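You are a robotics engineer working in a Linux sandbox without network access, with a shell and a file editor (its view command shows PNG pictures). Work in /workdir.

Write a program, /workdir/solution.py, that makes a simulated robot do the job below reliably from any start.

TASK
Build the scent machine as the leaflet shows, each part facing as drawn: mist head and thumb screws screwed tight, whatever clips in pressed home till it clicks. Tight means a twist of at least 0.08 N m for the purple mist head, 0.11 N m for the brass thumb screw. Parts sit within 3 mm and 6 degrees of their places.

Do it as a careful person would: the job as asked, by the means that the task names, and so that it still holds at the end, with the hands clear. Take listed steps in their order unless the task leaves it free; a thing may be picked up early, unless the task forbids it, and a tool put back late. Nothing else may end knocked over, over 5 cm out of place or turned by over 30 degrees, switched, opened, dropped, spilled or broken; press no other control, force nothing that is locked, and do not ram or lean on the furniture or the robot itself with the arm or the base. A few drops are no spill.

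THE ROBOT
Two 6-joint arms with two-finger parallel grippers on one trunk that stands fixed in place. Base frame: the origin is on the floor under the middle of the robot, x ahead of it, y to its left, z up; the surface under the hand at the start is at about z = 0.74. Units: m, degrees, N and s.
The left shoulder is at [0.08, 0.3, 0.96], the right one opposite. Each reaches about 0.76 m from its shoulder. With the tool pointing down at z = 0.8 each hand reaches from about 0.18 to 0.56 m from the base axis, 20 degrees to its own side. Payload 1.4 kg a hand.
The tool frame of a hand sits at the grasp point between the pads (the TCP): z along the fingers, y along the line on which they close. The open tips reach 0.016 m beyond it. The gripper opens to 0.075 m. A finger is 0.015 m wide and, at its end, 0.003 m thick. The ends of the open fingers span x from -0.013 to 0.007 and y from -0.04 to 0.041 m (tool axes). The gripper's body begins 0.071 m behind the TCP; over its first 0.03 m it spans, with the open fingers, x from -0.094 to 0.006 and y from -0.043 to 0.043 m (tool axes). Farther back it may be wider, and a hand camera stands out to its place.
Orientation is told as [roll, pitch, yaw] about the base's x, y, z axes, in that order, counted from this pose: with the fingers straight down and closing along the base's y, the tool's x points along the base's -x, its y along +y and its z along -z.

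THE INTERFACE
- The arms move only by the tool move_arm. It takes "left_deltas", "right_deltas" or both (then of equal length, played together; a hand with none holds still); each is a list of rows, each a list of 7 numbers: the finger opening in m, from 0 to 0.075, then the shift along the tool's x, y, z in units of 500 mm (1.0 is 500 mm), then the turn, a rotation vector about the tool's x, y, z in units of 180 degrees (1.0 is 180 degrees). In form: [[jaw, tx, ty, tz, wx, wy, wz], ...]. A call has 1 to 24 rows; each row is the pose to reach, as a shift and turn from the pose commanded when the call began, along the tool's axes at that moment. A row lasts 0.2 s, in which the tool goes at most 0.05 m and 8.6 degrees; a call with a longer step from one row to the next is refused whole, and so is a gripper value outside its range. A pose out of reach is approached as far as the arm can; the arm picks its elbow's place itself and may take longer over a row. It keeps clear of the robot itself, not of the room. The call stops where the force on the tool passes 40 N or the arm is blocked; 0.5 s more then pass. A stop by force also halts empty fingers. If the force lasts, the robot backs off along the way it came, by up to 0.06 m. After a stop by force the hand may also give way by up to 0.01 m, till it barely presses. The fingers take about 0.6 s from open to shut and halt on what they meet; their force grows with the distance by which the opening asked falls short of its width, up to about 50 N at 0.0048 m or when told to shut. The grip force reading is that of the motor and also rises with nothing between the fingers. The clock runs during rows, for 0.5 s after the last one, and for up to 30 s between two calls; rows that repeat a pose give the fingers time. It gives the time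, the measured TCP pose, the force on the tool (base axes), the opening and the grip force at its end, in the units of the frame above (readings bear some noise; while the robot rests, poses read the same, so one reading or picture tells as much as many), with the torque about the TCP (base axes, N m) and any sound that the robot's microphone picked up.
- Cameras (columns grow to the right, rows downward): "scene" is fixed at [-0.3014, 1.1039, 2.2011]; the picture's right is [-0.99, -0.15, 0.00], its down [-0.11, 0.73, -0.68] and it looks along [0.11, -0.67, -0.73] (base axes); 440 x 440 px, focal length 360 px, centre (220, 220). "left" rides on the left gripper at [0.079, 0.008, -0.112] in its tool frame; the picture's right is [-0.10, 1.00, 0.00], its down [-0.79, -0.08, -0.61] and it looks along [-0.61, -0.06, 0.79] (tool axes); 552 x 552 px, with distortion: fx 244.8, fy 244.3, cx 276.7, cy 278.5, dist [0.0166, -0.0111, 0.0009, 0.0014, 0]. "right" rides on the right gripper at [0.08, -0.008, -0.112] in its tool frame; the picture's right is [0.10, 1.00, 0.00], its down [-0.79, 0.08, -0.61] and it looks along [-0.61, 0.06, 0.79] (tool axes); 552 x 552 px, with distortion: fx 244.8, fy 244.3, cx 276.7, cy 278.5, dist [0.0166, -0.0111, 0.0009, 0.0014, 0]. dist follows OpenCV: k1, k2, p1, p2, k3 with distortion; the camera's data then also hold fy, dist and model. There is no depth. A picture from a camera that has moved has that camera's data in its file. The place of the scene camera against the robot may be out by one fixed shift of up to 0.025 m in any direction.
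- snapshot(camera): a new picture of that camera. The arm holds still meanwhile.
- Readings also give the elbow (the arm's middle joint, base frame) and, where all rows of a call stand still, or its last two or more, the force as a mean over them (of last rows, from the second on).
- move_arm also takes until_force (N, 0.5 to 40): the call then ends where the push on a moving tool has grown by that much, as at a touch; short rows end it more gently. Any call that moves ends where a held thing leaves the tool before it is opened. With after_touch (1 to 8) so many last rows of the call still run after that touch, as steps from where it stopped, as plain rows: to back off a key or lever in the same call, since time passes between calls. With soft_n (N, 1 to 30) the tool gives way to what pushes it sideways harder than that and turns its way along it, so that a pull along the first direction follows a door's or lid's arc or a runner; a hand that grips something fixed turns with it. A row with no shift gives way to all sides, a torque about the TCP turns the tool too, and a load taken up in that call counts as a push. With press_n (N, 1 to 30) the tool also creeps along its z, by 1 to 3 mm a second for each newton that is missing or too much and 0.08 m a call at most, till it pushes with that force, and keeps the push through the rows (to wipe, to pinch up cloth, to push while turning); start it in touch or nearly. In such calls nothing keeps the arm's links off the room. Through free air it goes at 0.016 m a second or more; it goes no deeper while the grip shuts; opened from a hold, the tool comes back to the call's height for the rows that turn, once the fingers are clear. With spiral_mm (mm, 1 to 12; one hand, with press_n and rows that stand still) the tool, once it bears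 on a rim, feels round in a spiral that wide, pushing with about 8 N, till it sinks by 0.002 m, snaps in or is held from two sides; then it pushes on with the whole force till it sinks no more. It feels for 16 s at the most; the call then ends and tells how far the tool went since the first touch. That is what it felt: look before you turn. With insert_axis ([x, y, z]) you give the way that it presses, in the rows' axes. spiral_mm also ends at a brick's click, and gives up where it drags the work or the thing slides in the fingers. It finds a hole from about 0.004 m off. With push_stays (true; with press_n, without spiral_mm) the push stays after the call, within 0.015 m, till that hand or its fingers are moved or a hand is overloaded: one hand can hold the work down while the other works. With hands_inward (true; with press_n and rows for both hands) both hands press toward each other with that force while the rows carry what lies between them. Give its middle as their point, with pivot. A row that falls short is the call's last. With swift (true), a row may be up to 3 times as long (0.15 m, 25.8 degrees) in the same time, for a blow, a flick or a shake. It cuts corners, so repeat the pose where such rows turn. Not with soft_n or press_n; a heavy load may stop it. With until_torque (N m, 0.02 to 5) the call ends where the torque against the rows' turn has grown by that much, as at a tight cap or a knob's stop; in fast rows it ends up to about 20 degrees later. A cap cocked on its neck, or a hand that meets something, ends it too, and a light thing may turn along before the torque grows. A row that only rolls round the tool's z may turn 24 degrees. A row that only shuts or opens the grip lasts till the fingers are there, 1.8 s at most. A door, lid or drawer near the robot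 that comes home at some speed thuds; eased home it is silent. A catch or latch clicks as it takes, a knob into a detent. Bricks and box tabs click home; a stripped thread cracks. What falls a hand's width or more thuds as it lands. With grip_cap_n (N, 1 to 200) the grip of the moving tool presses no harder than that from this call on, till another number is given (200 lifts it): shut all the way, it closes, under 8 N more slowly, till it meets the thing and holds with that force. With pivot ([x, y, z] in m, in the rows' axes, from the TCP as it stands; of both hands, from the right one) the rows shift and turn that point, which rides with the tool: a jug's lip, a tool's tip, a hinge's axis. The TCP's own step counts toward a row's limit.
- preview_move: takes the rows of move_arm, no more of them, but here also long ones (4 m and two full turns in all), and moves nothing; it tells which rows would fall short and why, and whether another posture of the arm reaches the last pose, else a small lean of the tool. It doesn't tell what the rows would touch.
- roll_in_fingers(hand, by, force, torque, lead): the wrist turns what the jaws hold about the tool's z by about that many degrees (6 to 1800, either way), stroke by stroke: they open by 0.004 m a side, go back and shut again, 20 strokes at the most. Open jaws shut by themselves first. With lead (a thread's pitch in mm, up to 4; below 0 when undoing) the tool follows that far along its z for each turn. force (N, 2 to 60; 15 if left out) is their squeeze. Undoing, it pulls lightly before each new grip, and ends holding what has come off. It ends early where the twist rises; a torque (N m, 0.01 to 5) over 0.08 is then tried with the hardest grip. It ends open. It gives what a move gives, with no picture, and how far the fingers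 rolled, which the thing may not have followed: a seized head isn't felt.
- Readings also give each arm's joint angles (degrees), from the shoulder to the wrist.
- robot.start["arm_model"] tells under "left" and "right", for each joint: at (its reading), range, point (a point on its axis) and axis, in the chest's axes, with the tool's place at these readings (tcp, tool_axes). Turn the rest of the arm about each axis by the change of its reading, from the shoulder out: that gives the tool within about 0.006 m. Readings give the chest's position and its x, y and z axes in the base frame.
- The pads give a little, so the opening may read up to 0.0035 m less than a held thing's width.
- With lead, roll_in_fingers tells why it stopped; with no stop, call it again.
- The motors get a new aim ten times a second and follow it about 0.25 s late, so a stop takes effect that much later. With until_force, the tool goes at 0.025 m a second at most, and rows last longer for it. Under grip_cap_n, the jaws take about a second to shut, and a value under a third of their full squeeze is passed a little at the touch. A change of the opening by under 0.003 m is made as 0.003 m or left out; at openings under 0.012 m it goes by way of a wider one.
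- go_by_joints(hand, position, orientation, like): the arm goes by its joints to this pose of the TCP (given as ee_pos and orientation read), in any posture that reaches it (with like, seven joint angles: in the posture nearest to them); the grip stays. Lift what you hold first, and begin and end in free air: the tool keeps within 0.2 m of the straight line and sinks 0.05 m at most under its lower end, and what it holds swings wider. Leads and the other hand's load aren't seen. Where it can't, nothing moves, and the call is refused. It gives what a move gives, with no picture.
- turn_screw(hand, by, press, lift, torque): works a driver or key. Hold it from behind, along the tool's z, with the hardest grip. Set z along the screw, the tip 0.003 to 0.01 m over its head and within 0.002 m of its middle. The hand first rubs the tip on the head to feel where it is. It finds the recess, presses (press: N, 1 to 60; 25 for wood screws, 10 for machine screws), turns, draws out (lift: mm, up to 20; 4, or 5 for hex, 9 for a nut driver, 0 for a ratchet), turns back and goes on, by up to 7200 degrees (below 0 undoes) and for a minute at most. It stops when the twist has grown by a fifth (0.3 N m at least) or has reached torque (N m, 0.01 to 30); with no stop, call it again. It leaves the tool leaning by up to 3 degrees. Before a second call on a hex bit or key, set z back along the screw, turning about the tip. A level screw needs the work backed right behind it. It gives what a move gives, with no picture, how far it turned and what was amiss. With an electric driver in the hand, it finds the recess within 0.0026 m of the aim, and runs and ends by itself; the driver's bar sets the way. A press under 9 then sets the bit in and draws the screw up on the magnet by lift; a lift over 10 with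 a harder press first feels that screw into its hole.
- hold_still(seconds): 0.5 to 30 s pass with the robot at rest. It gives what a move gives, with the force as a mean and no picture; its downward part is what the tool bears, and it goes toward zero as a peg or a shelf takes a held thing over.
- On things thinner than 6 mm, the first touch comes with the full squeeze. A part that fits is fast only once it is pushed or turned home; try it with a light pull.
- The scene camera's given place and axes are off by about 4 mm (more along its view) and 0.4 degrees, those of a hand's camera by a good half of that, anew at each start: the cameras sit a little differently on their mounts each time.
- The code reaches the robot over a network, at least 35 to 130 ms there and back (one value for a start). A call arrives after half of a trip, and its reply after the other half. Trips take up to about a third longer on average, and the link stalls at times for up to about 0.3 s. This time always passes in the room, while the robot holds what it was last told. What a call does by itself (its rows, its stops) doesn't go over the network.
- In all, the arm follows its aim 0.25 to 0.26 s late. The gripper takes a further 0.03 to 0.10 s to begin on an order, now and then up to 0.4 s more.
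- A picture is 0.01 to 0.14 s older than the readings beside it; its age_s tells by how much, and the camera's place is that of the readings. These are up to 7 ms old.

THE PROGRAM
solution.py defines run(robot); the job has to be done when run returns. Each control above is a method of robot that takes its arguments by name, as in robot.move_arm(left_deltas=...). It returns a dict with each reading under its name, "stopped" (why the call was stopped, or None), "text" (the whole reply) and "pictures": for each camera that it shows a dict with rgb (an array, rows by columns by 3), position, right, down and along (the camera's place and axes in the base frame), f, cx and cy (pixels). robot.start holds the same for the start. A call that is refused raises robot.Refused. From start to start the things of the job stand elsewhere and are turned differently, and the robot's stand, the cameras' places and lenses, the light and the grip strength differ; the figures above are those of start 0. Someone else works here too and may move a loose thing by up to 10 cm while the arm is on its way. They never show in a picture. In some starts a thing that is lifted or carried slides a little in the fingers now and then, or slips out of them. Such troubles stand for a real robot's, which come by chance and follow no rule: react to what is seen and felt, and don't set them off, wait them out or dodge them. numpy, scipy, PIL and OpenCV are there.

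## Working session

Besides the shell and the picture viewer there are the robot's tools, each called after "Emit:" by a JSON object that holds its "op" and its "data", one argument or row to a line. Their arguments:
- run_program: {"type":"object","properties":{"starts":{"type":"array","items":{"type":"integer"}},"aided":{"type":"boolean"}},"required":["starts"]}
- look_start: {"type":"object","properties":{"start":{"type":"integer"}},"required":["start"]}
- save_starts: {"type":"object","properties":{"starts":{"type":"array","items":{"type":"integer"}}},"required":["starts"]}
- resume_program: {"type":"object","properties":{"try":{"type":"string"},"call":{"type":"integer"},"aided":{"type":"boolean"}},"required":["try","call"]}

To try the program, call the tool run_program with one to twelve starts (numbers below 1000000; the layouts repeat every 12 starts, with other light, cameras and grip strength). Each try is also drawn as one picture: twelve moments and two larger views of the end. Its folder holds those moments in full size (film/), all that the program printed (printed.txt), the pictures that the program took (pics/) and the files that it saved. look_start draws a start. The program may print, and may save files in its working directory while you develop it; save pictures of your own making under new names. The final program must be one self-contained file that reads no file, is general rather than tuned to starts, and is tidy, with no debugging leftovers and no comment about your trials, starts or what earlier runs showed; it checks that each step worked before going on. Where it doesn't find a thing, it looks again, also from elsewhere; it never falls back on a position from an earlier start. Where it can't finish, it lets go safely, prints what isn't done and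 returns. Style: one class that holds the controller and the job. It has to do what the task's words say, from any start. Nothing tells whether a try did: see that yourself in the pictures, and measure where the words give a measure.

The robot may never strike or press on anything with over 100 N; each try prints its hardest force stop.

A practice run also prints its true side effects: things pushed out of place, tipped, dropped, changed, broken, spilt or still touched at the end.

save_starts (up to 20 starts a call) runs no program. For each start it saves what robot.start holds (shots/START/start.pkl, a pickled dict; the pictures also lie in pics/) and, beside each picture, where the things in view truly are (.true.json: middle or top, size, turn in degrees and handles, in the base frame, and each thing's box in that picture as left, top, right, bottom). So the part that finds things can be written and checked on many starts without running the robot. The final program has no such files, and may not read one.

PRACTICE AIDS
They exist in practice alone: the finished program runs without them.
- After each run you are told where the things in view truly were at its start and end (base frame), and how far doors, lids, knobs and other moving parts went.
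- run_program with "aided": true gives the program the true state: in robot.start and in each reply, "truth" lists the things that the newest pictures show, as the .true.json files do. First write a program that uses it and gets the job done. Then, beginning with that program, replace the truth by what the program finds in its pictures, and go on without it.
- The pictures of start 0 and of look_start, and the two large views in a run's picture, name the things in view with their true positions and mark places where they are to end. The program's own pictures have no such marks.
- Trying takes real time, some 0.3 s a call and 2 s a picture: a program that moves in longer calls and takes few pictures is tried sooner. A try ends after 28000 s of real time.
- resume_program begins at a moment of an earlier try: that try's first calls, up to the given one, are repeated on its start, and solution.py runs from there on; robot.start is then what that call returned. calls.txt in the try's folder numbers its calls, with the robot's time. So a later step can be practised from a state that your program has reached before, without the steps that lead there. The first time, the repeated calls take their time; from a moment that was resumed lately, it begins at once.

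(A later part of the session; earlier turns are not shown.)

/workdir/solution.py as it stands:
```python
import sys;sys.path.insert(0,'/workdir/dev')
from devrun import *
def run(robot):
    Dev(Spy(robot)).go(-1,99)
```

```bash
cd /workdir; cat src/r_job.py
```

```text
    # ------------------------------------------------------------ fitting a part

    def plan_return(self, hand, part, first, prices, last):
        """The cheapest way to turn a part by passing it to the other hand and back: its cost, first grasp and passes."""
        grasps = grasps_of(part.kind)
        fingers = grasps.poses[:, :3, 2]
        untried = prices + 2 * (fingers @ fingers[[first.argmin(), last.argmin()]].T).max(1)
        for _ in range(16):
            away = np.add(*apart(grasps.poses, grasps.poses[untried.argmin()]))
            between = np.where(away < 12, prices, np.inf)
            back = self.plan_handover(OTHER[hand], part, grasps, between, last)
            between = np.where(np.arange(len(prices)) == (back and back.first), 0, np.inf)
            out = back and self.plan_handover(hand, part, grasps, first, between)
            if out:
                return out.cost + back.cost + 2 * HANDOVER_PRICE, hand, out.first, [prices + away / 3, last]
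            untried[away < 25] = np.inf
        return np.inf, hand, 0, None

    def plan_install(self, part, step, shake):
        """The cheapest way to get a part into its place: the hand that takes it, its grasp, and the passes.

        Each pass to the other hand is given by the prices of that hand's grasps. The passes are
        None where the part can only be taken up, to be laid down and taken anew.
        """
        def cheapest():
            return min(plans, key=lambda plan: plan[0])

        grasps, turns, lifts = grasps_of(part.kind), SYMMETRY[part.kind], np.unique([0, step.drop])
        prices = grasps.prices + shake * self.rng.random(len(grasps.prices))
        goals = (at(z=lifts)[:, None] @ self.chassis.T @ step.place @ turns).reshape(-1, 4, 4)
        early = np.repeat(lifts > 0, len(turns)) * (0.3 + 0.75 * step.pushes)
        there = {hand: self.offers(hand, part, goals, [(4, 0), (2, 0.5)], early, 1 + 10 * step.twist, rise=step.rim + 38)
                 for hand in SIDE}
        last = {hand: prices + there[hand].cost for hand in SIDE}
        for bold in (False, True):
            here, plans = self.ways_to_take(part, bold), []
            first = {hand: prices + here[hand].cost for hand in SIDE}
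            for hand in SIDE:
                direct = first[hand] + there[hand].cost
                plans += [(direct.min(), hand, direct.argmin(), []), (first[hand].min() + 20, hand, first[hand].argmin(), None)]
            for hand in SIDE if part.kind not in HEAVY else ():
                if first[hand].min() + last[OTHER[hand]].min() + HANDOVER_PRICE < cheapest()[0]:
                    passing = self.plan_handover(hand, part, grasps, first[hand], last[OTHER[hand]])
                    if passing:
                        plans.append((passing.cost + HANDOVER_PRICE, hand, passing.first, [last[OTHER[hand]]]))
                if first[hand].min() + last[hand].min() + 3 * HANDOVER_PRICE < cheapest()[0]:
                    plans.append(self.plan_return(hand, part, first[hand], prices, last[hand]))
            cost, hand, g, passes = cheapest()
            if cost < 8:
                break
        self.note("plan", part.kind, cost, "bold" * bold, hand, passes and len(passes), grasps.widths[g], grasps.poses[g][:3, 3], "tilts", slope(-here[hand].tool[g][:3, 2]), slope(-there[hand].tool[g][:3, 2]), "z", there[hand].pose[g][2, 3], [round(p[0], 1) for p in plans])  #DBG
        return SimpleNamespace(cost=cost, hand=hand, g=g, passes=passes, here=here[hand], there=there, stand=self.chassis.T)

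    def install(self, part, step, shake):
        """Picks a part up, passes it from hand to hand if need be, and lowers it into its place."""
        plan = self.plan_install(part, step, shake)
        hand, g = plan.hand, plan.g
        if not np.isfinite(plan.cost):
            raise Trouble("there is no way to take the " + part.kind)
        if part is self.cover and plan.passes is not None:
            self.travel(hand, at(z=45) @ plan.there[hand].tool[g], JAW_OPEN)
            self.register(hand, 5)
            self.register(hand)
        self.pick(hand, part, plan.here, g)
        if plan.passes is None:
            raise Trouble("the %s has to be taken in another way" % part.kind)
        for prices in plan.passes:
            g, hand = self.hand_over(hand, part, prices), OTHER[hand]
        place = inv(plan.stand) @ plan.there[hand].pose[g]
        place[2, 3] = step.place[2, 3]
        self.seat(hand, part, step, place, plan.there[hand].jaw[g])

    def seat(self, hand, part, step, place, jaw):
        """Brings the held part over its place on the chassis, feels it in, pushes it home if it clips and lets go."""
        def over(lift):
            return at(z=lift) @ self.chassis.T @ place @ inv(part.grip)

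        def look(doubt):
            self.check_held(hand, self.view_from(hand) if part is self.cover else self.register(hand, doubt))

        def fits_at(lift):
            T = over(lift)[None]
            return np.isfinite(self.strain(hand, T, step.rim, 0) + crowding(self.room(), T, part.width, 2))[0]

        self.travel(hand, over(step.rim + 32))
        look(5)
        aside, pushes = np.zeros(2), 0
        for attempt in range(5):
            if not fits_at(step.drop + 3):
                raise Trouble("the %s cannot be put in as it is held" % part.kind)
            self.steer(hand, over(step.rim + 10))
            for _ in range(2):
                look(1)
                self.settle(hand, at(*aside) @ over(step.rim + 5), 0.6, 5)
            self.true(part.kind)  #DBG
            grip = part.grip
            went_in = self.edge_in(hand, part, step, place) if step.tip else self.feel_in(hand, part, step)
            if went_in and pushes < step.pushes and fits_at(1):
                went_in, pushes = self.push_home(hand, part.grip[:3, 3]), pushes + 1
            if went_in:
                self.let_go(hand, jaw)
                return
            self.relax(hand)
            self.slide(hand, at(z=step.rim + 20 - self.lift_of(hand, step)) @ self.tool(hand), 4.0)
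            look(4)
            # Where the rim has tipped the part in the fingers, the next try goes toward its lower side.
            tipped = step_between(self.tool(hand) @ grip, part.T)[3:5]
            aside = tipped[::-1] * [1, -1] if norm(tipped) > 4 else self.rng.normal(size=2) * (attempt > 0)
            aside = 1.2 * unit(aside)
        raise Trouble("the %s does not go in" % part.kind)

    def lift_of(self, hand, step):
        """How far the held part is above its place."""
        self.note("lift", step_between(self.chassis.T @ step.place, self.tool(hand) @ self.held[hand].grip)[:3])  #DBG
        return (self.tool(hand) @ self.held[hand].grip)[2, 3] - step.place[2, 3]

    def feel_in(self, hand, part, step):
        """Lowers the held part onto its peg or into its hole, feeling round if need be; tells whether it went in."""
        low = max(step.rest, step.drop)
        for _ in range(3):
            self.touch_down(hand)
            self.bear_down(hand, self.tool(hand), 7, part.grip[:3, 3])
            if self.clicks or self.lift_of(hand, step) < step.rest + 0.2 * min(step.rim - step.rest, 13):
                return True
            down = -self.tool(hand)[2, :3]
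            self.send(hand, np.array([self.aim[hand]] * 6), press_n=7, spiral_mm=6, insert_axis=down.tolist())
            sank, lift = self.reading["stopped"], self.lift_of(hand, step)
            self.relax(hand)
            if not sank or lift < low + 5:
                return lift < low + (5 if sank else 0.3 * min(step.rim - low, 13))
        return False

    def edge_in(self, hand, part, step, place):
        """Lowers the held part into its pocket, one end first where it meets the rim; tells whether it went in."""
        low = max(step.rest, step.drop)
        self.touch_down(hand)
        lift = self.lift_of(hand, step)
        if self.clicks or lift < low + 0.25 * min(step.rim - low, 13):
            return True
        if part is not self.cover:
            # The camera judges distance worst, so the rim's height corrects the grip along the line of sight.
            sight = unit(self.mount[hand][:3, 3] - part.grip[:3, 3])
            shift = at(*0.8 * sight * np.clip(step.rim - lift, -5, 5) / max(self.tool(hand)[2, :3] @ sight, 0.7))
            part.grip, part.gripped = shift @ part.grip, shift @ part.gripped
        for _ in range(3):
            before = self.lift_of(hand, step)
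            self.dip_and_slide(hand, part, place, step.tip)
            self.touch_down(hand)
            lift = self.lift_of(hand, step)
            if self.clicks or lift < low + 4.5 or lift > before - 5:
                break
        return self.clicks or lift < low + 4.5

    def dip_and_slide(self, hand, part, place, tip):
        """Tips the held part, sweeps its low end sideways till that dips in, slides it up to the end and levels it."""
        def end_at(side):
            corners = apply(place, part.shape.corners)
            return at(side * (side * corners[:, 0]).max(), place[1, 3], corners[:, 2].min())

        def poses(side, along, across, swivel, tip, lift=0.0):
            end, middle = end_at(side), at(*place[:3, 3])
            lift += (self.tool(hand) @ part.grip @ inv(place) @ end - end)[2, 3]
            return (self.chassis.T @ at(inward * side * along, across, lift) @ end @ about("y", side * tip) @ inv(end)
                    @ middle @ about("z", swivel) @ inv(middle) @ place @ inv(part.grip))

        def price(side):
            T = poses(side, np.array([-short, 2]), 0, 0, tip)
            hemmed_in = np.minimum(crowding(self.room(), T, part.width), 4)
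            return (self.strain(hand, T, 10, 0) + hemmed_in).max() + 1.5 * self.rng.random()

        def wave(count, rows):
            return np.sin(2 * np.pi * count * np.arange(1, rows + 1) / rows)

        inward, short = (-1, 6) if part is self.cover else (1, 4.5)
        side = min((-1, 1), key=price)
        point = (part.grip @ inv(place) @ end_at(side))[:3, 3]
        start = poses(side, -short, 0, 0, tip, 5)
        self.slide(hand, at(z=5) @ self.tool(hand), 4.0)
        self.steer(hand, start, 3.0)
        self.settle(hand, start, 1.0, 2)
        self.touch_down(hand)
        self.note("dip", side, step_between(self.chassis.T @ place, self.tool(hand) @ part.grip))  #DBG
        for along, across, swivel, tips in (
                (-short, wave(1.5, 47) * np.linspace(short + 6, short, 47), 0, tip),
                (np.linspace(-short, 9, 23), 3 * wave(3, 23), 1.5 * wave(2, 23), tip),
                (np.linspace(9, 3, 16), 2 * wave(1, 16), wave(2, 16), np.linspace(tip, 0, 16))):
            self.lean(hand, poses(side, along, across, swivel, tips), 4, point)
            self.note("slid", step_between(self.chassis.T @ place, self.tool(hand) @ part.grip))  #DBG
        self.relax(hand)

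    def push_home(self, hand, point):
        """Pushes down ever harder till there is a click, unless the tool slides off; tells whether it clicked."""
        start = self.tool(hand)
        for force in (13, 19, 25, 31):
            if self.clicks or apart(start, self.tool(hand))[0] > 14:
                break
            self.bear_down(hand, start, force, point)
        return self.clicks > 0

    def is_in(self, part, step):
        """Looks from two sides whether a part sits in its place, and notes it if so."""
        part.place = None
        if part.T is None or norm((part.T - self.chassis.T @ step.place)[:2, 3]) > 15:
            return False
        places = step.place @ SYMMETRY[part.kind]
        place = places[apart(self.chassis.T @ places, part.T)[1].argmin()]
        hand, views = min(SIDE, key=self.parked.get), []
        for _ in range(2):
            T = self.viewpoint(hand, (self.chassis.T @ place)[:3, 3] + [0, 0, 6 + 45 * (part is self.cover)], views, 140, part)
            if T is not None:
                self.travel(hand, T, JAW_OPEN)
            before = self.chassis.T
            view = self.view_from(hand) if part is self.cover else self.register(hand, 3)
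            for earlier in views:
                earlier.T = self.chassis.T @ inv(before) @ earlier.T
            views.append(view)
        goal = self.chassis.T @ place
        fits = [self.judge(part, views, at(z=lift) @ goal, spread([1.5, 1.5, 2.5], 3))
                for lift in np.arange(0, min(step.rim, 16) + 1, 3.5)]
        if part is not self.cover:
            for tip in (12, 0), (-12, 0), (0, 12), (0, -12):
                fits.append(self.judge(part, views, nudged(goal, [0, 0, 5, *tip, 0]), spread(3, 5)))
                fits[-1].merit -= 0.04
            fits.append(self.refit(part, views, at(z=4) @ goal, spread(3, 8)))
            fits[-1].merit -= 0.04
        fit = max(fits, key=lambda fit: fit.merit)
        off, part.T = step_between(goal, fit.T), fit.T
        self.note("is_in", part.kind, fit.merit, fit.support, off)  #DBG
        self.true(part.kind)  #DBG
        for view in views: self.picture(view, part, fit.T, "in")  #DBG
        shift, turn, lift = (6, 2, 5.5) if part is self.cover else (3, 7, step.rest + 2.5)
        if fit.merit > LIKELY and norm(off[:2]) < shift and norm(off[3:]) < turn and off[2] < lift:
            part.T, part.place, part.lift = goal, place, off[2]
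        return part.place is not None

    def press(self, part):
        """Presses a part home with the shut fingertips, till it clicks."""
        yaw, pitch = (a.ravel() for a in np.meshgrid(np.arange(0, 360, 15), (0, 15, 30, -15)))
        top = apply(part.place, part.shape.corners)[:, 2].max() + max(part.lift, 0)
        poses = at(*part.place[:2, 3], top) @ about("z", yaw) @ about("y", -pitch) @ DOWN @ at(np.where(pitch > 0, 3, -1), 0, -16)
        T = self.chassis.T @ poses
        across = 2 * np.abs(poses[:, 0, 0]) * (part.kind in ("cell", "card"))
        price = crowding(self.room(part), at(z=1) @ T, 0) + across + np.abs(pitch) / 20 + 0.3 * self.rng.random(len(T))
        cost = {hand: price + self.strain(hand, T) + self.parked[hand]
                + np.abs(self.reach(hand, T)[0] - self.joints(hand)).max(1) / 200 for hand in SIDE}
        hand = min(SIDE, key=lambda hand: cost[hand].min())
        pose = poses[cost[hand].argmin()]
        self.set_jaw(hand, 0, grip_cap_n=15)
        self.travel(hand, at(z=25) @ self.chassis.T @ pose)
        self.register(hand, 4)
        self.steer(hand, at(z=9) @ self.chassis.T @ pose)
        self.register(hand)
        self.settle(hand, at(z=5) @ self.chassis.T @ pose, 0.8, 5)
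        self.touch_down(hand)
        self.note("touched", step_between(self.chassis.T @ pose, self.tool(hand)))  #DBG
        if (self.tool(hand) - self.chassis.T @ pose)[2, 3] > -12:
            self.push_home(hand, np.array([0, 0, 16.0]))
        self.relax(hand)
        self.slide(hand, at(z=25) @ self.tool(hand))
        if not self.clicks:
            raise Trouble("the %s did not click" % part.kind)

    def tighten(self, part, step):
        """Takes a part from straight above and screws it in, half a turn at a time, till it holds its twist."""
        def arc(hand):
            T = at(*part.T[:3, 3] + [0, 0, z]) @ about("z", -np.arange(0, 720, 7.5)) @ DOWN @ at(-PAD)
            q, spare = self.reach(hand, T)
            runs = np.array([np.cumprod(spare[k:k + 25] > 4).sum() for k in range(48)])
            k = np.argmax(runs - np.abs(SIDE[hand] * q[:48, 5] - 92) / 1000)
            if runs[k] < 9:
                return T[:0], -np.inf
            return T[k:k + runs[k]], runs[k] + spare[k:k + runs[k]].min() / 100

        def turn(poses, twist):
            start = self.tool(hand)
            self.send(hand, self.command(hand, poses), until_torque=twist)
            self.note("turned", apart(start, self.tool(hand))[1], self.tool(hand)[2, 3] - part.T[2, 3], self.reading[hand + "_torque"])  #DBG
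            return "torque" in (self.reading["stopped"] or ""), apart(start, self.tool(hand))[1]

        z, width, force = KNURLS[part.kind]
        hand, firm, done = max(SIDE, key=lambda hand: arc(hand)[1]), False, False
        T = arc(hand)[0]
        if not len(T):
            raise Trouble("the %s is too far off to be turned" % part.kind)
        self.travel(hand, at(z=25) @ T[0], width + 14)
        self.register(hand, 5)
        for _ in range(int(50 / len(T) * step.rest / step.pitch) + 8):
            self.register(hand)
            T = arc(hand)[0]
            if not len(T):
                break
            self.steer(hand, T[0], 3)
            self.settle(hand, T[0], 1.0)
            self.shut(hand, part, width, force)
            stopped, angle = turn(at(z=-np.minimum(np.arange(len(T) - 1), 4)) @ T[1:], 1.15 * step.twist)
            done, firm = firm and stopped and angle < 50, stopped
            if stopped and not done:
                self.relax(hand)
                turn(self.tool(hand) @ at(PAD) @ about("z", np.arange(1, 21)) @ at(-PAD), 0.2)
            self.relax(hand)
            self.set_jaw(hand, width + 14)
            if done:
                break
            self.play(hand, self.command(hand, at(z=3) @ T[apart(T, self.tool(hand))[1].argmin()::-1]))
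        self.slide(hand, at(z=30) @ self.tool(hand))
        if not (self.is_in(part, step) and part.lift < 2 and done):
            raise Trouble("the %s is not tight" % part.kind)

    # ------------------------------------------------------------ the job

    def next_part(self, kind):
        """A loose part of this kind, freshly located; of several, the least tried, and then the highest."""
        if kind == "cover":
            self.locate_large(self.cover)
            return self.cover
        loose = [part for part in self.parts if part.kind == kind and part.place is None]
        part = min(loose, key=lambda part: (np.inf, 0) if part.T is None else (
            len(part.tries) * (beside_chassis(self.chassis.T, part) > 0), -part.T[2, 3]))
        self.locate(part)
        part.tries.append(part.T)
        return part

    def complete(self, step):
        """Carries out one step of the leaflet, starting over from what is seen whenever something goes wrong."""
        part, presses = None, 0
        for attempt in range(10):
            try:
                if attempt:
                    self.recover()
                if part and self.is_in(part, step) and presses > 1 and part.lift > 2:
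                    part.place = None
                if part is None or part.place is None:
                    part, presses = self.next_part(step.kind), 0
                    self.install(part, step, 0.4 * attempt)
                    if not self.is_in(part, step):
                        raise Trouble("the %s does not sit in its place" % step.kind)
                if step.clips and not self.clicks:
                    presses += 1
                    self.press(part)
                if step.twist:
                    self.tighten(part, step)
                return
            except Trouble as trouble:
                self.note("TROUBLE", trouble)  #DBG
                print("Starting over, since %s." % trouble)
        raise Trouble("the %s could not be fitted" % step.kind)

    def prepare(self):
        """Takes stock and, if it can, brings the chassis within easy reach."""
        self.take_stock()
        for attempt in range(3):
            try:
                if attempt:
                    self.recover()
                return self.bring_chassis()
            except Trouble as trouble:
                self.note("TROUBLE", trouble)  #DBG
                print("Starting over, since %s." % trouble)
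        self.recover()

    def stand_clear(self):
        """Takes both hands away from the work, empty."""
        for attempt in range(3):
            try:
                if attempt or any(self.held.values()):
                    self.machine_known = True
                    self.recover()
                for hand in sorted(SIDE, key=self.parked.get):
                    self.park(hand)
                return
            except Trouble as trouble:
                print("Standing clear again, since %s." % trouble)

    def build(self):
        todo = list(STEPS)
        try:
            self.prepare()
            while todo:
                self.complete(todo[0])
                todo.pop(0)
            print("The scent machine is built.")
        except Trouble as trouble:
            print("Giving up, since %s. Not done: %s." % (trouble, ", ".join(step.kind for step in todo)))
        self.stand_clear()


def run(robot):
    ScentMachineBuilder(robot).build()
```

```bash
cd /workdir; cat src/n_see.py src/p_survey.py
```

```text
    # ------------------------------------------------------------ looking

    def others(self, *left_out):
        """All things whose place is known, but for these."""
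        return [t for t in (*self.large.values(), *self.parts) if t.T is not None and all(t is not u for u in left_out)]

    def snap(self, hand):
        picture = self.robot.snapshot(camera=hand)["pictures"][hand]
        gain = table_gain(picture["rgb"])
        if gain is not None:
            self.gain[hand] = gain
        view = make_view(picture, self.gain[hand], self.tool(hand) @ self.mount[hand])
        view.hand, view.q, view.jaw = hand, self.joints(hand), self.opening(hand)
        for holder, part in self.held.items():
            if part:
                part.T = self.tool(holder) @ part.grip
                if holder != hand:
                    view.screens = [SimpleNamespace(shape=solid(finger_pieces(part.width), 20), T=self.tool(holder))]
        return view

    def mask_fingers(self, view):
        view.free &= 1 - outline_mask(view, finger_pieces(view.jaw), view.T @ inv(self.mount[view.hand]), 2)

    def fit_mount(self, hand, views):
        """Finds how the camera truly sits on the hand, from the outline of the open fingers."""
        for view in views:
            view.T = self.mount[hand]
        pairs = [(view, solid(finger_pieces(view.jaw, 4)), np.eye(4), []) for view in views]
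        for _, shape, _, _ in pairs:
            shape.sharp[:] = False
        fits = [fit_edges(pairs, at(*start), spread(2, 0.25), (6, 4, 3, 2, 1.5, 1.5), np.eye(4))
                for start in ((0, 0, 0), (2, 2, 0), (2, -2, 0), (-2, 2, 0), (-2, -2, 0))]
        best = max(fits, key=lambda fit: fit.support)
        self.mount[hand] = inv(best.T) @ self.mount[hand]
        self.note("mount", hand, best.support, step_between(np.eye(4), best.T))  #DBG

    def place_cameras(self, views):
        for view in views:
            view.T = true_pose(view.hand, self.errors[view.hand], view.q) @ self.mount[view.hand]

    def sight(self, thing, view, T, doubt):
        """Fits a large thing, believed within about doubt mm of T, in a single view."""
        starts, reaches = [T], (3, 2, 2, 1.5)
        if doubt > 3:
            cov = spread([0.7, 0.7, 0.35], [0.06, 0.06, 0.14]) * doubt ** 2
            tried, scores = climb(partial(likeness, [view], thing.shape), np.array([T] * 4), cov, self.rng, 6)
            starts = tried[np.argsort(-scores)[:2]] if doubt > 10 else [T, tried[scores.argmax()]]
            reaches = (9, 7, 5, 4, 3, 2, 1.5)
        pairs = [(view, thing.shape, np.eye(4), self.others(thing))]
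        fit = max((fit_edges(pairs, start, spread(doubt, doubt / 5), reaches, T) for start in starts),
                  key=lambda f: f.support)
        cov = 2 * inv(fit.information + 1e-4 * np.eye(6)) + carried(spread(0.7, 0.12), view.T, T[:3, 3])
        return SimpleNamespace(thing=thing, hand=view.hand, q=view.q, T=fit.T, seen=inv(view.T) @ fit.T, cov=cov,
                               support=fit.support, count=fit.count)

    def showing(self, thing, T, views):
        """The views that show much of a thing at T, the best first."""
        points = apply(T, thing.shape.points[::7])
        share = [in_sight(v, points, self.others(thing)).mean() for v in views]
        merit = [s / norm(v.T[:3, 3] - T[:3, 3]) for s, v in zip(share, views)]
        return [views[k] for k in np.argsort(merit)[::-1] if share[k] > 0.3]

    def find_large(self, thing, views, doubt):
        """Searches the table for the chassis, the cover, the leaflet or a tray; tells whether it was found."""
        x, y, yaw = (a.ravel() for a in np.mgrid[320:760:25, -540:541:25, -180:180 if thing.kind == "chassis" else 0:15])
        T = at(x + 350 * (thing.kind == "leaflet"), y, TRAY_FLOOR * (thing.kind == "cover")) @ about("z", yaw)
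        rest = [without(view, self.others(thing)) for view in views]
        scores, starts = likeness(rest[::2], thing.shape, T), []
        if thing.kind == "fittings tray" and self.cover.T is not None:
            scores[apart(T, self.cover.T)[0] < 200] = -1
        for _ in range(3):
            starts.append(T[scores.argmax()])
            scores[apart(T, starts[-1])[0] < 120] = -1
        score = partial(likeness, rest, thing.shape)
        starts, scores = climb(score, np.array(starts), spread([14, 14, 0], [0, 0, 7]), self.rng, 6)
        if thing.kind == "leaflet":
            thing.T = starts[scores.argmax()] if scores.max() > 0.25 else None
            return thing.T is not None
        turns = about("z", np.arange(0, 360, 90 if "tray" in thing.kind else 180))
        best, thing.T = 0.0, None

        def try_out(poses, doubt):
            nonlocal best
            shown = self.showing(thing, poses[0], views)[:4]
            for T in poses:
                fits = [self.sight(thing, view, T, doubt) for view in shown]
                merits = [fit.count * max(fit.support - 0.45, 0) for fit in fits]
                self.note("large", thing.kind, T[:2, 3], np.array([f.support for f in fits]), sum(merits))  #DBG
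                if sum(merits) > best:
                    best, thing.T = sum(merits), levelled(fits[np.argmax(merits)].T, T[2, 3])

        for start in starts[scores > 0.7 * scores.max()]:
            try_out(start @ turns, doubt)
        if thing.kind == "parts tray" and self.cover.T is not None:
            try_out([levelled(self.cover.T @ COVER_TO_TRAY, 0)], doubt)
        if thing.T is not None:
            try_out(thing.T @ turns, doubt / 2)
        return thing.T is not None

    def calibrate_arms(self, views):
        """Finds the large things, and from them how far the arms' readings are off."""
        def take(marks, doubt):
            found = [self.sight(t, view, t.T, doubt) for t in marks for view in self.showing(t, t.T, views)]
            self.note("sight", np.array([s.support for s in found]))  #DBG
            return [s for s in found if s.support > max(0.5, 0.72 * max(s.support for s in found))]

        sightings = []
        for thing in self.large.values():
            doubt = 7 if sightings else 20
            if self.find_large(thing, views, doubt) and thing.kind in LANDMARKS:
                sightings += take([thing], doubt)
                if sightings:
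                    self.errors = calibrate(self.errors, sightings, self.mount)
                    self.place_cameras(views)
        self.marks = [thing for thing in self.others() if thing.kind in LANDMARKS]
        sightings = take(self.marks, 2)
        if sightings:
            self.errors = calibrate(self.errors, sightings, self.mount)
            self.place_cameras(views)
        for view in views:
            self.anchor(view)

    def ground(self, *left_out):
        """What loose parts may rest on."""
        relief = relief_of(t for t in self.others(*left_out) if t.kind != "leaflet")
        return SimpleNamespace(relief=relief, wide=widened(relief, 2), narrow=widened(relief, -3))

    def find_table(self, views):
        """Outlines the table top."""
        points = np.stack(np.broadcast_arrays(*np.mgrid[200:900:10, -780:781:10], 0), -1)
        votes, weights = 0.0, 0.4
        for view in views:
            pixels = project(view, points)[0]
            weight = pick_pixels(view.free, pixels)
            votes += weight * colour_table()[pick_pixels(view.codes, pixels), COLOUR_INDEX["table"]]
            weights += weight
        top = cv2.morphologyEx((votes / weights > 0.5).astype("u1"), cv2.MORPH_OPEN, np.ones((3, 3)))
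        corners = np.concatenate([points[top > 0]] + [apply(t.T, t.shape.corners) for t in self.marks])
        self.table = np.zeros(MAP_SIZE, "u1")
        cv2.fillConvexPoly(self.table, cv2.convexHull((corners[:, :2] - MAP_CORNER)[:, ::-1].astype("i4")), 1)

    def seeing(self, point, views, part, count=5):
        """The nearest views that have a point in sight."""
        others = self.others(part)
        around = point + np.array([(0, 0, 4), (12, 0, 4), (-12, 0, 4), (0, 12, 4), (0, -12, 4)])
        views = sorted(views, key=lambda view: norm(view.T[:3, 3] - point))
        return list(islice((view for view in views if in_sight(view, around, others).mean() > 0.5), count))

    def judge(self, part, views, T, cov, prior=None):
        """Fits a part's edges, starting at T, and rates the result by edges and colours together."""
        others = [t for t in self.others(part) if apart(t.T, T)[0] < t.shape.radius + 150]
        pairs = [(view, part.shape, np.eye(4), others) for view in views]
        fit = fit_edges(pairs, T, cov, prior=prior, slack=0.2 if views[0].T is views[-1].T else 0.8)
        fit.likeness = likeness(views, part.shape, fit.T[None], others)[0]
        fit.merit = fit.support + min(0.6 * fit.likeness, 0.6 * fit.support + 0.1)
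        return fit

    def refit(self, part, views, T, cov):
        """The best of several fits of a part that is believed at T with this covariance."""
        def surprise(poses):
            off = step_between(T, poses)
            return 0.006 * (off @ inv(cov) * off).sum(-1)

        coloured = climb(lambda poses: likeness(views, part.shape, poses) - surprise(poses),
                         np.array([T] * 3), cov, self.rng, 6)[0]
        drawn = nudged(T, self.rng.multivariate_normal(np.zeros(6), cov, 6))
        fits = [self.judge(part, views, start, cov, T) for start in (T, *coloured, *drawn)]
        return max(fits, key=lambda fit: fit.merit - surprise(fit.T))

    def fit_about(self, part, views, point, ground):
        """The resting pose in which a part best explains what the views show around a point of its colour."""
        def score(T):
            return likeness(views, part.shape, T) - 0.03 * unrest(ground, part.kind, T)

        def best_of(turns, count, cov, rounds):
            turns = np.repeat(turns, 1 + 300 // len(turns), 0)
            within = self.rng.normal(size=(len(turns), 3)) * (1 + 0.3 * np.abs(part.shape.corners).max(0))
            T = at(*point) @ turns @ at(*(within - colour_middle(part.shape)).T)
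            for _ in range(2):
                T = at(*np.outer(-ray / ray[2], np.clip(gap_over(ground.narrow, apply(T, hull)), -25, 25))) @ T
            return climb(score, T[np.argsort(-score(T))[:count]], cov, self.rng, rounds, 20)

        def tried(T, cov):
            fit = self.judge(part, views, T, cov)
            fit.merit -= 0.03 * unrest(ground, part.kind, fit.T)
            fit.rank = fit.merit - oddness(part.kind, fit.T)
            return fit

        ray = unit(np.sum([unit(view.T[:3, 3] - point) for view in views], 0) + [0, 0, 0.3])
        hull, yaws, far = hull_points(part.kind), about("z", np.arange(0, 360, 10)), 1 + part.shape.radius / 8
        square = [best_of(yaws @ turn, 4, spread([far, far, 1], [0, 0, 10]), 5) for turn in RESTING[part.kind]]
        top = max(scores.max() for _, scores in square)
        if top < 0.06:
            return None
        turns = nudged(np.eye(4), np.c_[np.zeros((900, 3)), Rotation.random(900, self.rng).as_rotvec(True)])
        T, scores = best_of(turns, 8, spread([4, 4, 3], 14), 4)
        T = np.r_[T, [poses[scores.argmax()] for poses, scores in square]]
        T, scores = climb(score, T, spread(2, 8), self.rng, 5, 24)
        flat, free = spread([3, 3, 1.5], [1, 1, 8]), spread([3, 3, 2], 8)
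        fits = [tried(T[k], free) for k in np.argsort(-scores)[:4]]
        fits += [tried(poses[k], flat) for n, (poses, scores) in enumerate(square)
                 for k in np.argsort(-scores)[:2] if scores[k] > 0.6 * top or n == 0]
        if part.kind == "nozzle":
            fits.append(tried(at(*point[:2], height(ground.narrow, point) + 9.5), flat))
        best = max(fits, key=lambda fit: fit.rank)
        if best.merit > 0.4:
            starts = nudged(best.T, np.outer([0, 0, 0, 90, 180, 270], [0, 0, 0, 0, 0, 1]))
            starts = np.r_[starts[3:], at(z=[-4, -8, -12]) @ best.T,
                           climb(score, starts, spread([far, far, 2], [3, 3, 8]), self.rng, 6, 30)[0]]
            fits += [tried(T, spread([3, 3, 2], 5)) for T in starts]
        return max(fits, key=lambda fit: fit.rank)

    def search(self, parts, views, ruled_out):
        """Searches the views for parts whose place is not known, the most striking colours first."""
        grid = np.stack(np.mgrid[260:820:4, -700:700:4], -1)
        ground = self.ground()
        heights = height(ground.narrow, grid)[..., None] + np.array([7.0, 18, 31, 43])
        points = np.stack(np.broadcast_arrays(grid[..., :1], grid[..., 1:], heights), -1).astype("f4")
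        inside = height(widened(self.table, 6), grid)[..., None]
        boards = [t for t in self.others() if t.kind == "leaflet"]
        views = [without(view, boards) for view in views]
        bulky, spots = [t for t in self.others() if t.kind in HEAVY], []
        for view in views:
            pixels, depth = project(view, points)
            spots.append((pixel_index(view.free, pixels), (1e5 / np.maximum(depth, 200) ** 2).astype("f2"),
                          np.float32(0.3) + np.float32(0.7) * without(view, bulky).free))
        for kind in sorted({part.kind for part in parts}, key=list(SHAPES).index):
            wanted, colour = [part for part in parts if part.kind == kind], main_colour(SHAPES[kind])
            rest = [without(view, self.others(), CONFUSED.get(colour, [colour])) for view in views]
            votes, weights = 0.0, 1.0
            for view, (k, weight, open_ground) in zip(rest, spots):
                weight = weight * view.free.take(k)
                votes, weights = votes + weight * (signs_of(kind, view) * open_ground).take(k), weights + weight
            blur = 0.3 if kind == "nozzle" else min(SHAPES[kind].radius / 20, 1.5)
            votes = cv2.GaussianBlur((votes / weights).astype("f4"), (0, 0), blur) * inside
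            found, ground = [], self.ground()
            for _ in range(len(wanted) + 11):
                k = np.unravel_index(votes.argmax(), votes.shape)
                if votes[k] < 0.04 or sum(fit.merit > SURE for fit in found) >= len(wanted):
                    break
                point, shown, vote = points[k].astype(float), self.seeing(points[k], rest, wanted[0]), votes[k]
                self.note("vote", votes[k])  #DBG
                votes[norm(grid - point[:2], axis=-1) < 18] = 0
                fit = self.fit_about(wanted[0], shown, point, ground) if shown else None
                self.note("spot", kind, point, len(shown), fit and (fit.T[:3, 3], round(fit.support, 2), round(fit.likeness, 2)))  #DBG
                known = [other.T for other in found] + [T for what, T in ruled_out if what == kind]
                if fit and fit.merit > POSSIBLE and all(apart(fit.T, T)[0] > 10 for T in known):
                    fit.T, fit.rank = right_way_up(kind, shown, fit.T), fit.rank + vote / 2
                    found.append(fit)
                    near = (norm(grid - fit.T[:2, 3], axis=-1) < 70) & (fit.merit > LIKELY)
                    near[near] = (depth_in(SHAPES[kind], apply(inv(fit.T), points[near])) > -8).any(-1)
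                    votes[near] = 0
                    if len(wanted) > 1 and fit.merit > LIKELY:
                        rest = [without(view, [SimpleNamespace(shape=SHAPES[kind], T=fit.T)]) for view in rest]
            for part, fit in zip(wanted, sorted(found, key=lambda fit: -fit.rank)):
                part.T, part.merit = fit.T, fit.merit
                part.fit = fit  #DBG

    def anchor(self, view):
        """Corrects a view's pose by the things that stand still; gives the correction."""
        tool = view.T @ inv(self.mount[view.hand])
        pairs = [(view, t.shape, inv(tool) @ t.T, self.others(t)) for t in self.marks]
        fit = fit_edges(pairs, tool, spread(1.2, 0.25), (4, 3, 2, 1.5))
        correction = tool @ inv(fit.T) if fit.support > 0.45 and fit.count > 80 else np.eye(4)
        view.T = correction @ view.T
        self.note("anchor", view.hand, fit.support, fit.count, step_between(tool, correction @ tool))  #DBG
        return correction

    def note(self, *words):  #DBG
        pass  #DBG
    def picture(self, *words):  #DBG
        pass  #DBG
    def save(self, *words):  #DBG
        pass  #DBG
    def true(self, *words):  #DBG
        pass  #DBG


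    # ------------------------------------------------------------ finding things

    def overview(self, lift):
        """Pictures of the whole table from well above it."""
        views = []
        for hand in SIDE:
            for x, y, z, yaw, pitch in OVERVIEW:
                self.travel(hand, hand_pose(hand, x, y, z + lift, yaw, pitch), JAW_OPEN)
                views.append(self.snap(hand))
        return views

    def sweep(self, spots, earlier=()):
        """Close views of many spots on the table, from other sides than the earlier ones."""
        views = []
        for side in sorted(SIDE, key=self.parked.get):
            for x, y in sorted((s for s in spots if (s[1] > 0) == (side == "left")), key=lambda s: (abs(s[1]), s[0])):
                point = np.array([x, y, 0.0])
                point[2] = 10 + height(self.room()[1], point)
                if height(self.table, point) and point[2] < 130:
                    near = [view for view in (*earlier, *views) if norm(view.point - point) < 200]
                    for view in self.look_at(point, near, 175):
                        view.point = point
                        views.append(view)
        return views

    def take_stock(self):
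        """Finds the large things, calibrates the arms on them and finds the parts."""
        for hand in SIDE:
            self.parked[hand] = self.go_to(hand, parking_pose(hand))
        views = self.overview(0)
        for hand in SIDE:
            self.fit_mount(hand, [view for view in views if view.hand == hand][::2])
        for lift in (25, -15, None):
            self.place_cameras(views)
            for view in views:
                self.mask_fingers(view)
            self.calibrate_arms(views)
            if len(self.marks) == len(LANDMARKS) and self.cover.T is not None or lift is None:
                break
            views += self.overview(lift)
        if self.chassis.T is None or self.cover.T is None:
            raise Trouble("the chassis or the cover is not to be seen")
        self.find_table(views)
        close = self.sweep(WHOLE_TABLE)
        self.marks = [thing for thing in self.marks if thing is not self.chassis]
        self.views = views + close  #DBG
        self.save("stock")  #DBG
        self.hunt(self.parts, views, close, SURE)
        if any(part.T is None for part in self.parts):
            close += self.sweep(np.add(WHOLE_TABLE, (-30, 65)), close)
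            self.hunt(self.parts, views, close, SURE)

    def hunt(self, parts, views, close, sure):
        """Searches for those parts that are missing, and adds close views of each find that is not that sure."""
        ruled_out = []
        for _ in range(3):
            missing = [part for part in parts if part.T is None]
            if missing:
                self.search(missing, [*views, *close], ruled_out)
            doubtful = [(part, part.T) for part in missing if part.T is not None and part.merit < sure]
            for part, T in doubtful:
                close += self.examine(part)
                ruled_out += [(part.kind, T)] * (part.T is None)
            if not doubtful:
                return

    def examine(self, part):
        """Takes close views of a part from several sides and gives them; forgets its pose if it is not there."""
        views, point = [], apply(part.T, colour_middle(part.shape)[None])[0]
        for _ in range(4 if part.kind == "bridge" else 2):
            for view in self.look_at(point, views, 150, part):
                view.point = point
                views.append(view)
        if not views:
            part.T = None
            return views
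        colour, ground = main_colour(part.shape), self.ground(part)
        rest = [without(view, self.others(part), CONFUSED.get(colour, [colour])) for view in views]
        fits = [self.refit(part, views, part.T, spread([3, 3, 1.5], 4)), self.fit_about(part, rest, point, ground)]
        self.note("examine", part.kind, [(round(f.merit, 2), round(f.support, 2), step_between(part.T, f.T)) for f in fits if f])  #DBG
        fit = fits[1] if fits[1] and fits[1].rank > fits[0].merit - oddness(part.kind, fits[0].T) - 0.04 else fits[0]
        fit.T = right_way_up(part.kind, [without(view, self.others(part)) for view in views] if colour == "brown" else views, fit.T)
        for view in views: self.picture(view, part, fit.T, "examine")  #DBG
        part.merit = fit.merit - 0.1 * min(sum(apart(fit.T, T)[0] < 10 for T in part.tries), 3)
        part.T = fit.T if part.merit > LIKELY else None
        return views

    def locate(self, part):
        """Makes sure where a loose part is, searching ever farther afield if it is not where it was."""
        rounds, views = [WHOLE_TABLE, np.add(WHOLE_TABLE, (-30, 65))], []
        if part.T is not None:
            ring = apply(about("z", np.arange(0, 360, 60)), np.array([[100.0, 0, 0]]))[:, 0]
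            rounds = [[], (part.T[:3, 3] + ring)[:, :2]] + rounds
            views += self.examine(part)
        for spots in rounds:
            if part.T is None:
                views += self.sweep(spots, views)
                self.hunt([part], [], views, np.inf)
        if part.T is None:
            part.tries = []
            raise Trouble("the %s is not to be found" % part.kind)

    def move_machine(self, T):
        """Notes where the chassis is, with all that is in it."""
        for thing in (self.chassis, self.cover, *self.parts):
            if thing.place is not None:
                thing.T = None if T is None else T @ thing.place

    def base(self):
        """What shows best where the machine is."""
        return self.chassis if self.cover.place is None else self.cover

    def locate_large(self, thing):
        """Makes sure where the chassis or the cover is, and searches the table for it if it has been moved."""
        last, views = thing.T, []
        for _ in range(2):
            views += self.look_at(last[:3, 3] + [0, 0, 0.7 * thing.shape.corners[:, 2].max()], views, 230, thing)
        seen = max((self.sight(thing, view, last, 7) for view in views), key=lambda s: s.support, default=None)
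        self.note("large", thing.kind, seen and (seen.support, step_between(last, seen.T)))  #DBG
        if seen and seen.support > 0.55:
            thing.T = seen.T
        else:
            views += self.overview(20)
            for view in views:
                self.mask_fingers(view)
            if thing.place is not None:
                self.move_machine(None)
            if not self.find_large(thing, views, 10):
                thing.T = last
        if thing.place is not None:
            self.move_machine(levelled(thing.T @ inv(thing.place), 0))
        self.machine_known |= thing is self.base()

    def register(self, hand, doubt=1.0):
        """A view from where the hand is, by which the machine's place is set as this arm finds it."""
        view, base = self.view_from(hand), self.base()
        for doubt in (doubt, 6, 12):
            seen = self.sight(base, view, base.T, doubt)
            self.note("register", doubt, seen.support, seen.count, step_between(base.T, seen.T))  #DBG
            if seen.support > 0.55:
                break
        else:
            self.picture(view, base, seen.T, "lost")  #DBG
            self.machine_known = False
            raise Trouble("the machine is not where it was")
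        level = levelled(seen.T, base.T[2, 3])
        self.drift[hand], view.T = (level @ inv(seen.T) @ T for T in (self.drift[hand], view.T))
        self.move_machine(level @ inv(base.place))
        return view
```

```bash
cd /workdir; cat dev/devrun.py dev/lg.py dev/st.py; cat dev/build.py
```

```text
"""development wrapper: logs calls, records pictures, checkpoints"""
import os;os.environ['OMP_NUM_THREADS']='1';os.environ['OPENBLAS_NUM_THREADS']='1'
import sys,pickle,time,traceback,shutil,zlib;sys.path.insert(0,'/workdir/dev')
import main
from main import *
cv2.setNumThreads(1);main.print=lambda *a:None
np.set_printoptions(precision=2,suppress=True,linewidth=200,legacy='1.25')
def fmt(w): return ' '.join('%.2f'%x if isinstance(x,float) else str(x) for x in w).replace('array','')
class Spy:
    def __init__(s,robot,n=0):s.r=robot;s.n=n;s.start=robot.start;s.Refused=robot.Refused;s.log=open('log.txt','a',buffering=1);s.t0=time.time();s.truth=None;s.seen={}
    def __getattr__(s,k):
        def f(**a):
            s.n+=1;r=getattr(s.r,k)(**a)
            if r.get('truth'):
                s.truth=r['truth']
                for t in s.truth:s.seen[t['name'],tuple(np.round(np.array(t['centre'])*100))]=t
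            if k!='snapshot':
                h=a.get('hand') or ('left' if 'left_deltas' in a else 'right')
                extra=[l for l in r['text'].split('\n') if not l.startswith(('clock','left_','right_','chest')) and ('joints allow' not in l or 'reach' in l)]
                s.log.write('#%d t%.0f %s %s %s F%s w%.1f g%.0f %s\n'%(s.n,r['clock'],k,h[0],{x:(len(y) if 'deltas' in x else y) for x,y in a.items() if x not in('hand','insert_axis','position','orientation','like')},r[h+'_force'],r[h+'_gripper_width']*1e3,r[h+'_grip_force'],' | '.join(extra).replace('; the commanded pose is now the measured one','').replace('tool went since the first touch','went')))
            return r
        return f
class Dev(ScentMachineBuilder):
    def note(s,*w):s.robot.log.write('  '+fmt(w)+'\n')
    def snap(s,hand):
        v=super().snap(hand);v.n=s.robot.n;s.note('snap #%d'%v.n,hand);return v
    def picture(s,view,part,T,label):
        import off
        r=min(max(part.shape.radius*1.4,35),130);os.makedirs('c',exist_ok=True)
        cv2.imwrite('c/%04d_%s.png'%(view.n,label),off.crop(view,T[:3,3],r,[(part.shape,T)],300,'%d %s %s'%(view.n,label,part.kind),s.others(part)))
    def true(s,*kinds):
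        from truth import short
        L=[(short(t['name']),np.array(t['centre'])*1e3-[0,0,740],t['yaw'],t['tilt']) for t in s.robot.truth or []]
        C=[at(p[0],p[1],0)@about('z',y) for n,p,y,t in L if n=='chassis']
        for n,p,y,t in L:
            if n in kinds and (n!='cell' or p[2]>24 or len(kinds)>1):
                if C and n!='chassis' and norm(p[:2]-C[0][:2,3])<135:s.note('TRUE(ch)',n,apply(inv(C[0]),p[None])[0],'yaw %.0f tilt %.1f'%((y-step_between(np.eye(4),C[0])[5]+180)%360-180,t))
                elif n=='chassis' or not C:s.note('TRUE',n,p,'yaw %.0f tilt %.1f'%(y,t))
    def save(s,tag):
        d={k:v for k,v in vars(s).items() if k not in('robot','last_room','views') or k=='views' and tag=='stock'};d['reading']={k:v for k,v in s.reading.items() if k!='pictures'}
        A=[*s.large.values(),*s.parts];d['truth']=getattr(s.robot,'seen',None)
        for t in A:t.shape=None
        open('ck_%s.pkl'%tag,'wb').write(zlib.compress(pickle.dumps((s.robot.n,d)),1))
        for t in A:t.shape=SHAPES[t.kind]
        s.note('CHECKPOINT',tag,'call',s.robot.n,'clock %.0f real %.0f cpu %.0f'%(s.reading['clock'],time.time()-s.robot.t0,time.process_time()))
    def complete(s,step):
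        k=[x is step for x in STEPS].index(True);s.save('s%d'%k);s.note('STEP',k,step.kind);super().complete(step);s.note('DONE',k,step.kind)
    def go(s,first=0,last=99):
        try:
            if first<0:s.prepare()
            for step in STEPS[max(first,0):last]:s.complete(step)
            s.save('end');s.stand_clear()
        except Exception:s.note('EXC',traceback.format_exc()[-900:])
def restore(path,robot=None):
    n,d=pickle.loads(zlib.decompress(open(path,'rb').read()));b=Dev.__new__(Dev);vars(b).update(d);b.last_room=(None,None)
    for t in [*b.large.values(),*b.parts]:t.shape=SHAPES[t.kind]
    if robot:b.robot=Spy(robot,n)
    else:b.note=b.picture=lambda *w:None
    return b
"""lg.py run lo hi [regex to skip] : log lines of calls lo..hi, plain moves left out; tiles the crops of that span"""
import sys,glob,re,cv2,numpy as np
d=sorted(glob.glob('/workdir/runs/%s*'%sys.argv[1]))[-1];lo,hi=int(sys.argv[2]),int(sys.argv[3]);n=0
skip=sys.argv[4] if len(sys.argv)>4 else '^$'
for l in open(d+'/log.txt'):
    l=l.rstrip();m=re.match(r'#(\d+)|  snap #(\d+)',l)
    if m:n=int(m.group(1) or m.group(2))
    if not lo<=n<=hi or l.startswith('  snap') or re.search(skip,l):continue
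    if re.match(r"#\d+ t\d+ (move_arm . \{'\w+': \d+\}|go_to.*|go_by_joints . \{\}) F\[[^]]*\] w[-\d.]+ g[-\d]+ *$",l):continue
    l=re.sub(r"'?(left|right)_deltas'?: ",'n',l).replace("'",'').replace('move_arm ','').replace('stopped in row','row').replace('it sank and bears again, or is held from two sides','SANK')
    l=re.sub(r'(\d\.\d)\d+(?=[ \]])',r'\1',l) if '[' in l and not l.startswith('#') and not re.match(r'  (held|before|is_in|register|examine)',l) else l
    print(('' if l.startswith('#') else '%d'%n)+re.sub(r' +',' ',l)[:200])
F=[f for f in sorted(glob.glob(d+'/c/*.png')) if lo<=int(f.split('/')[-1][:4])<=hi][:18]
if F:
    ims=[cv2.imread(f) for f in F];c=min(len(ims),6)
    while len(ims)%c:ims.append(ims[0]*0)
    cv2.imwrite('/workdir/pics/m.png',np.vstack([np.hstack(ims[i:i+c]) for i in range(0,len(ims),c)]))
"""st.py run [regex] : per start, the lines that matter"""
import sys,glob,re
pat=sys.argv[2] if len(sys.argv)>2 else 'TROUBLE|EXC|Error|File|CHECKPOINT end'
for d in sorted(glob.glob('/workdir/runs/%s_*'%sys.argv[1])):
    try:L=[l.rstrip() for l in open(d+'/log.txt')]
    except OSError:continue
    done=[l.split()[1] for l in L if l.startswith('  DONE')];print('==',d.split('/')[-1],'done',done[:1],done[-1:]);n='';step=''
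    for l in L:
        m=re.match(r'#(\d+)|  snap #(\d+)',l)
        if m:n=m.group(1) or m.group(2)
        if l.startswith('  STEP'):step=l.split()[1]
        if re.search(pat,l):print(' s%s #%s'%(step,n),re.sub(r' +',' ',re.sub(r"'?(left|right)_deltas'?: ",'n',l).replace("'",'').replace('move_arm ',''))[:230])
"""python3 dev/build.py [final]: joins src/*.py into dev/main.py (and, with 'final', strips #DBG lines into solution.py)"""
import glob,sys
src=''.join(open(f).read() for f in sorted(glob.glob('/workdir/src/[a-z]_*.py')))
open('/workdir/dev/main.py','w').write(src)
if 'final' in sys.argv:
    open('/workdir/solution.py','w').write(''.join(l for l in src.splitlines(True) if '#DBG' not in l).rstrip()+'\n')
```

```bash
cd /workdir; python3 dev/lg.py 046_start55 505 640 'anchor|register|settled|snap' | cut -c1-170 | head -80
```

```text
#509 t835 l {n2, grip_cap_n: 45} F[1.1, -1.0, 1.9] w15.2 g38
511 held strap 1.28 0.85 [-0.98 0.13 2.23 0.6 0.49 0.19]
#512 t839 l {n24} F[-0.2, -0.1, 0.6] w0.0 g34 row 5 (left hand): the held thing left the tool
512 behind (148.38329077242219, 80.17886358455286) [ 12.8 37.3 88.8 40.3 85.3 -63.8] [15.3 3.0 -5.1 6.9 11.2 94.9]
512 TROUBLE the left hand did not get through its move (row 5 (left hand): the held thing left the tool; the commanded pose is now the measured one)
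521 examine strap [(1.14, 0.73, ([-12.67, 2.83, -0.26, -1.26, 9.31, -5.12])), (1.3, 0.86, ([-11.27, 5.93, -3.03, -16.61, -2.99, 174.44]))]
521 plan strap 1.9 left [] 16 [ -0. -26.5 12. ] tilts 1.0 0.0 z 35.5 [2.0, 21.0, inf, inf]
523 before strap 1.44 0.96 [ 1.14 0.74 -0.91 -1.08 -0.16 -0.26]
#527 t860 l {n2, grip_cap_n: 45} F[-4.0, -1.1, 1.1] w15.2 g37
529 held strap 1.32 0.92 [-0.11 0.36 -0.36 -0.05 -1.88 -0.4 ]
532 held strap 1.35 0.88 [-0.12 0.27 0.14 0.16 -1.61 -0.41]
534 held strap 1.40 0.92 [-0.16 0.4 -0.24 0.07 -2.1 -0.46]
538 held strap 1.41 0.93 [-0.34 0.39 -0.13 0.24 -2.47 -0.52]
541 TRUE(ch) strap [-74. -2. 47.] yaw -180 tilt 178.0
544 bear 7 [-0.7 0.6 -7.8 0.2 0.0 0.0]
544 lift [-0.4 0.4 0.5]
545 bear 13 [-0.1 -0.2 -1.3 -0. 0.1 -0.1 ]
546 bear 19 [-0.1 -0.1 -2.1 -0.2 0.1 -0.0]
547 bear 25 [-0.4 0.3 -2.9 -0.2 0.2 -0.0]
548 bear 31 [-2.3 1.7 -5.6 -0.0 0.7 0.1 ]
549 lift [-1.1 0.7 0.2]
551 held strap 1.36 0.89 [-0.05 0.28 -0.8 -0.06 -3.33 -0.32]
553 held strap 1.42 0.93 [-0.33 0.34 -0.72 0.15 -4.05 -0.45]
559 held strap 1.43 0.94 [-0.45 0.37 -0.69 0.29 -4.34 -0.48]
564 TRUE(ch) strap [-74. -2. 46.] yaw -180 tilt 178.0
567 bear 7 [ 0.2 0.6 -0.4 0.0 0.1 0.0]
567 lift [-0.1 0.7 7.6]
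#568 t920 l {n6, press_n: 7, spiral_mm: 6} F[-4.7, 2.5, 7.4] w15.0 g37 the left went: [-0.0005, -0.0002, -0.0001]
568 lift [-1.9 -1.0 5.5]
570 lift [-3.1 -0.7 7.4 ]
572 held strap 1.26 0.79 [ 0.08 0.06 -2. -0.04 -6.58 0.01]
574 held strap 1.37 0.88 [-0.01 0.18 -2.61 0.02 -7.9 -0.16]
580 held strap 1.40 0.91 [-0.09 0.24 -2.84 0.04 -8.66 -0.27]
583 TRUE(ch) strap [-73. 0. 48.] yaw -180 tilt 180.0
586 bear 7 [ 0.0 -0.2 -1.2 0.0 -0.4 -0.1 ]
586 lift [ 0.3 -1.1 7.1]
#587 t939 l {n6, press_n: 7, spiral_mm: 6} F[2.5, -0.6, -0.2] w15.0 g37 the left went: [0.0004, 0.0012, -0.0064] | row 6 (left hand): SANK
587 lift [-0.5 -0.9 1.0]
589 bear 13 [ 1.9 0.1 -2.9 0.0 -0.2 0.1 ]
590 bear 19 [ 1.3 -0.1 -3.9 0.0 -0.1 0. ]
591 bear 25 [ 1.2 0.3 -4.8 0.0 -0.1 0.1 ]
592 bear 31 [-0.7 0.5 -6.4 0.0 0.2 0.0]
593 lift [-0.9 0.0 -0.6]
595 held strap 1.26 0.80 [ 0.02 -0.02 -2.78 0.04 -8.44 0.07]
597 held strap 1.37 0.90 [ 0.15 0.16 -3.94 0.05 -10.5 -0.18]
601 held strap 1.38 0.91 [ 0.16 0.26 -4.33 -0.01 -11.38 -0.31]
606 TRUE(ch) strap [-72. 0. 46.] yaw -180 tilt 179.0
609 bear 7 [ 0.4 -0.5 -1.0 0.0 -0.4 -0.2 ]
609 lift [ 0.3 -1.7 7.8]
#610 t973 l {n6, press_n: 7, spiral_mm: 6} F[0.9, -0.2, 0.6] w15.2 g37 the left went: [0.0, 0.0012, -0.007] | row 6 (left hand): SANK
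610 lift [-1.4 -0.2 0.5]
618 is_in strap 1.42 0.94 [-0.29 -0.19 0.91 -0.31 0.08 0. ]
618 TRUE(ch) strap [-75.0 0.3 36. ] yaw -180 tilt 180.0
#619 t991 l {n2, grip_cap_n: 15} F[-0.1, -0.6, 0.6] w0.0 g33
626 touched [-0.0 -1.4 0.5 -0.0 0.0 -0.0]
627 bear 13 [-0.4 -0.1 -0.8 -0.2 0.1 0. ]
628 bear 19 [-0.7 0.1 -1.8 0.0 0.1 0. ]
629 bear 25 [-0.4 0.4 -2.6 0.1 0.4 0.1]
630 bear 31 [-2.8 1.5 -5.2 0.4 0.8 0.1]
632 TROUBLE the strap did not click
640 is_in strap 1.41 0.93 [-0.17 -0.06 0.91 -0.26 0.02 0.01]
640 TRUE(ch) strap [-75.0 0.3 36. ] yaw -180 tilt 180.0
```

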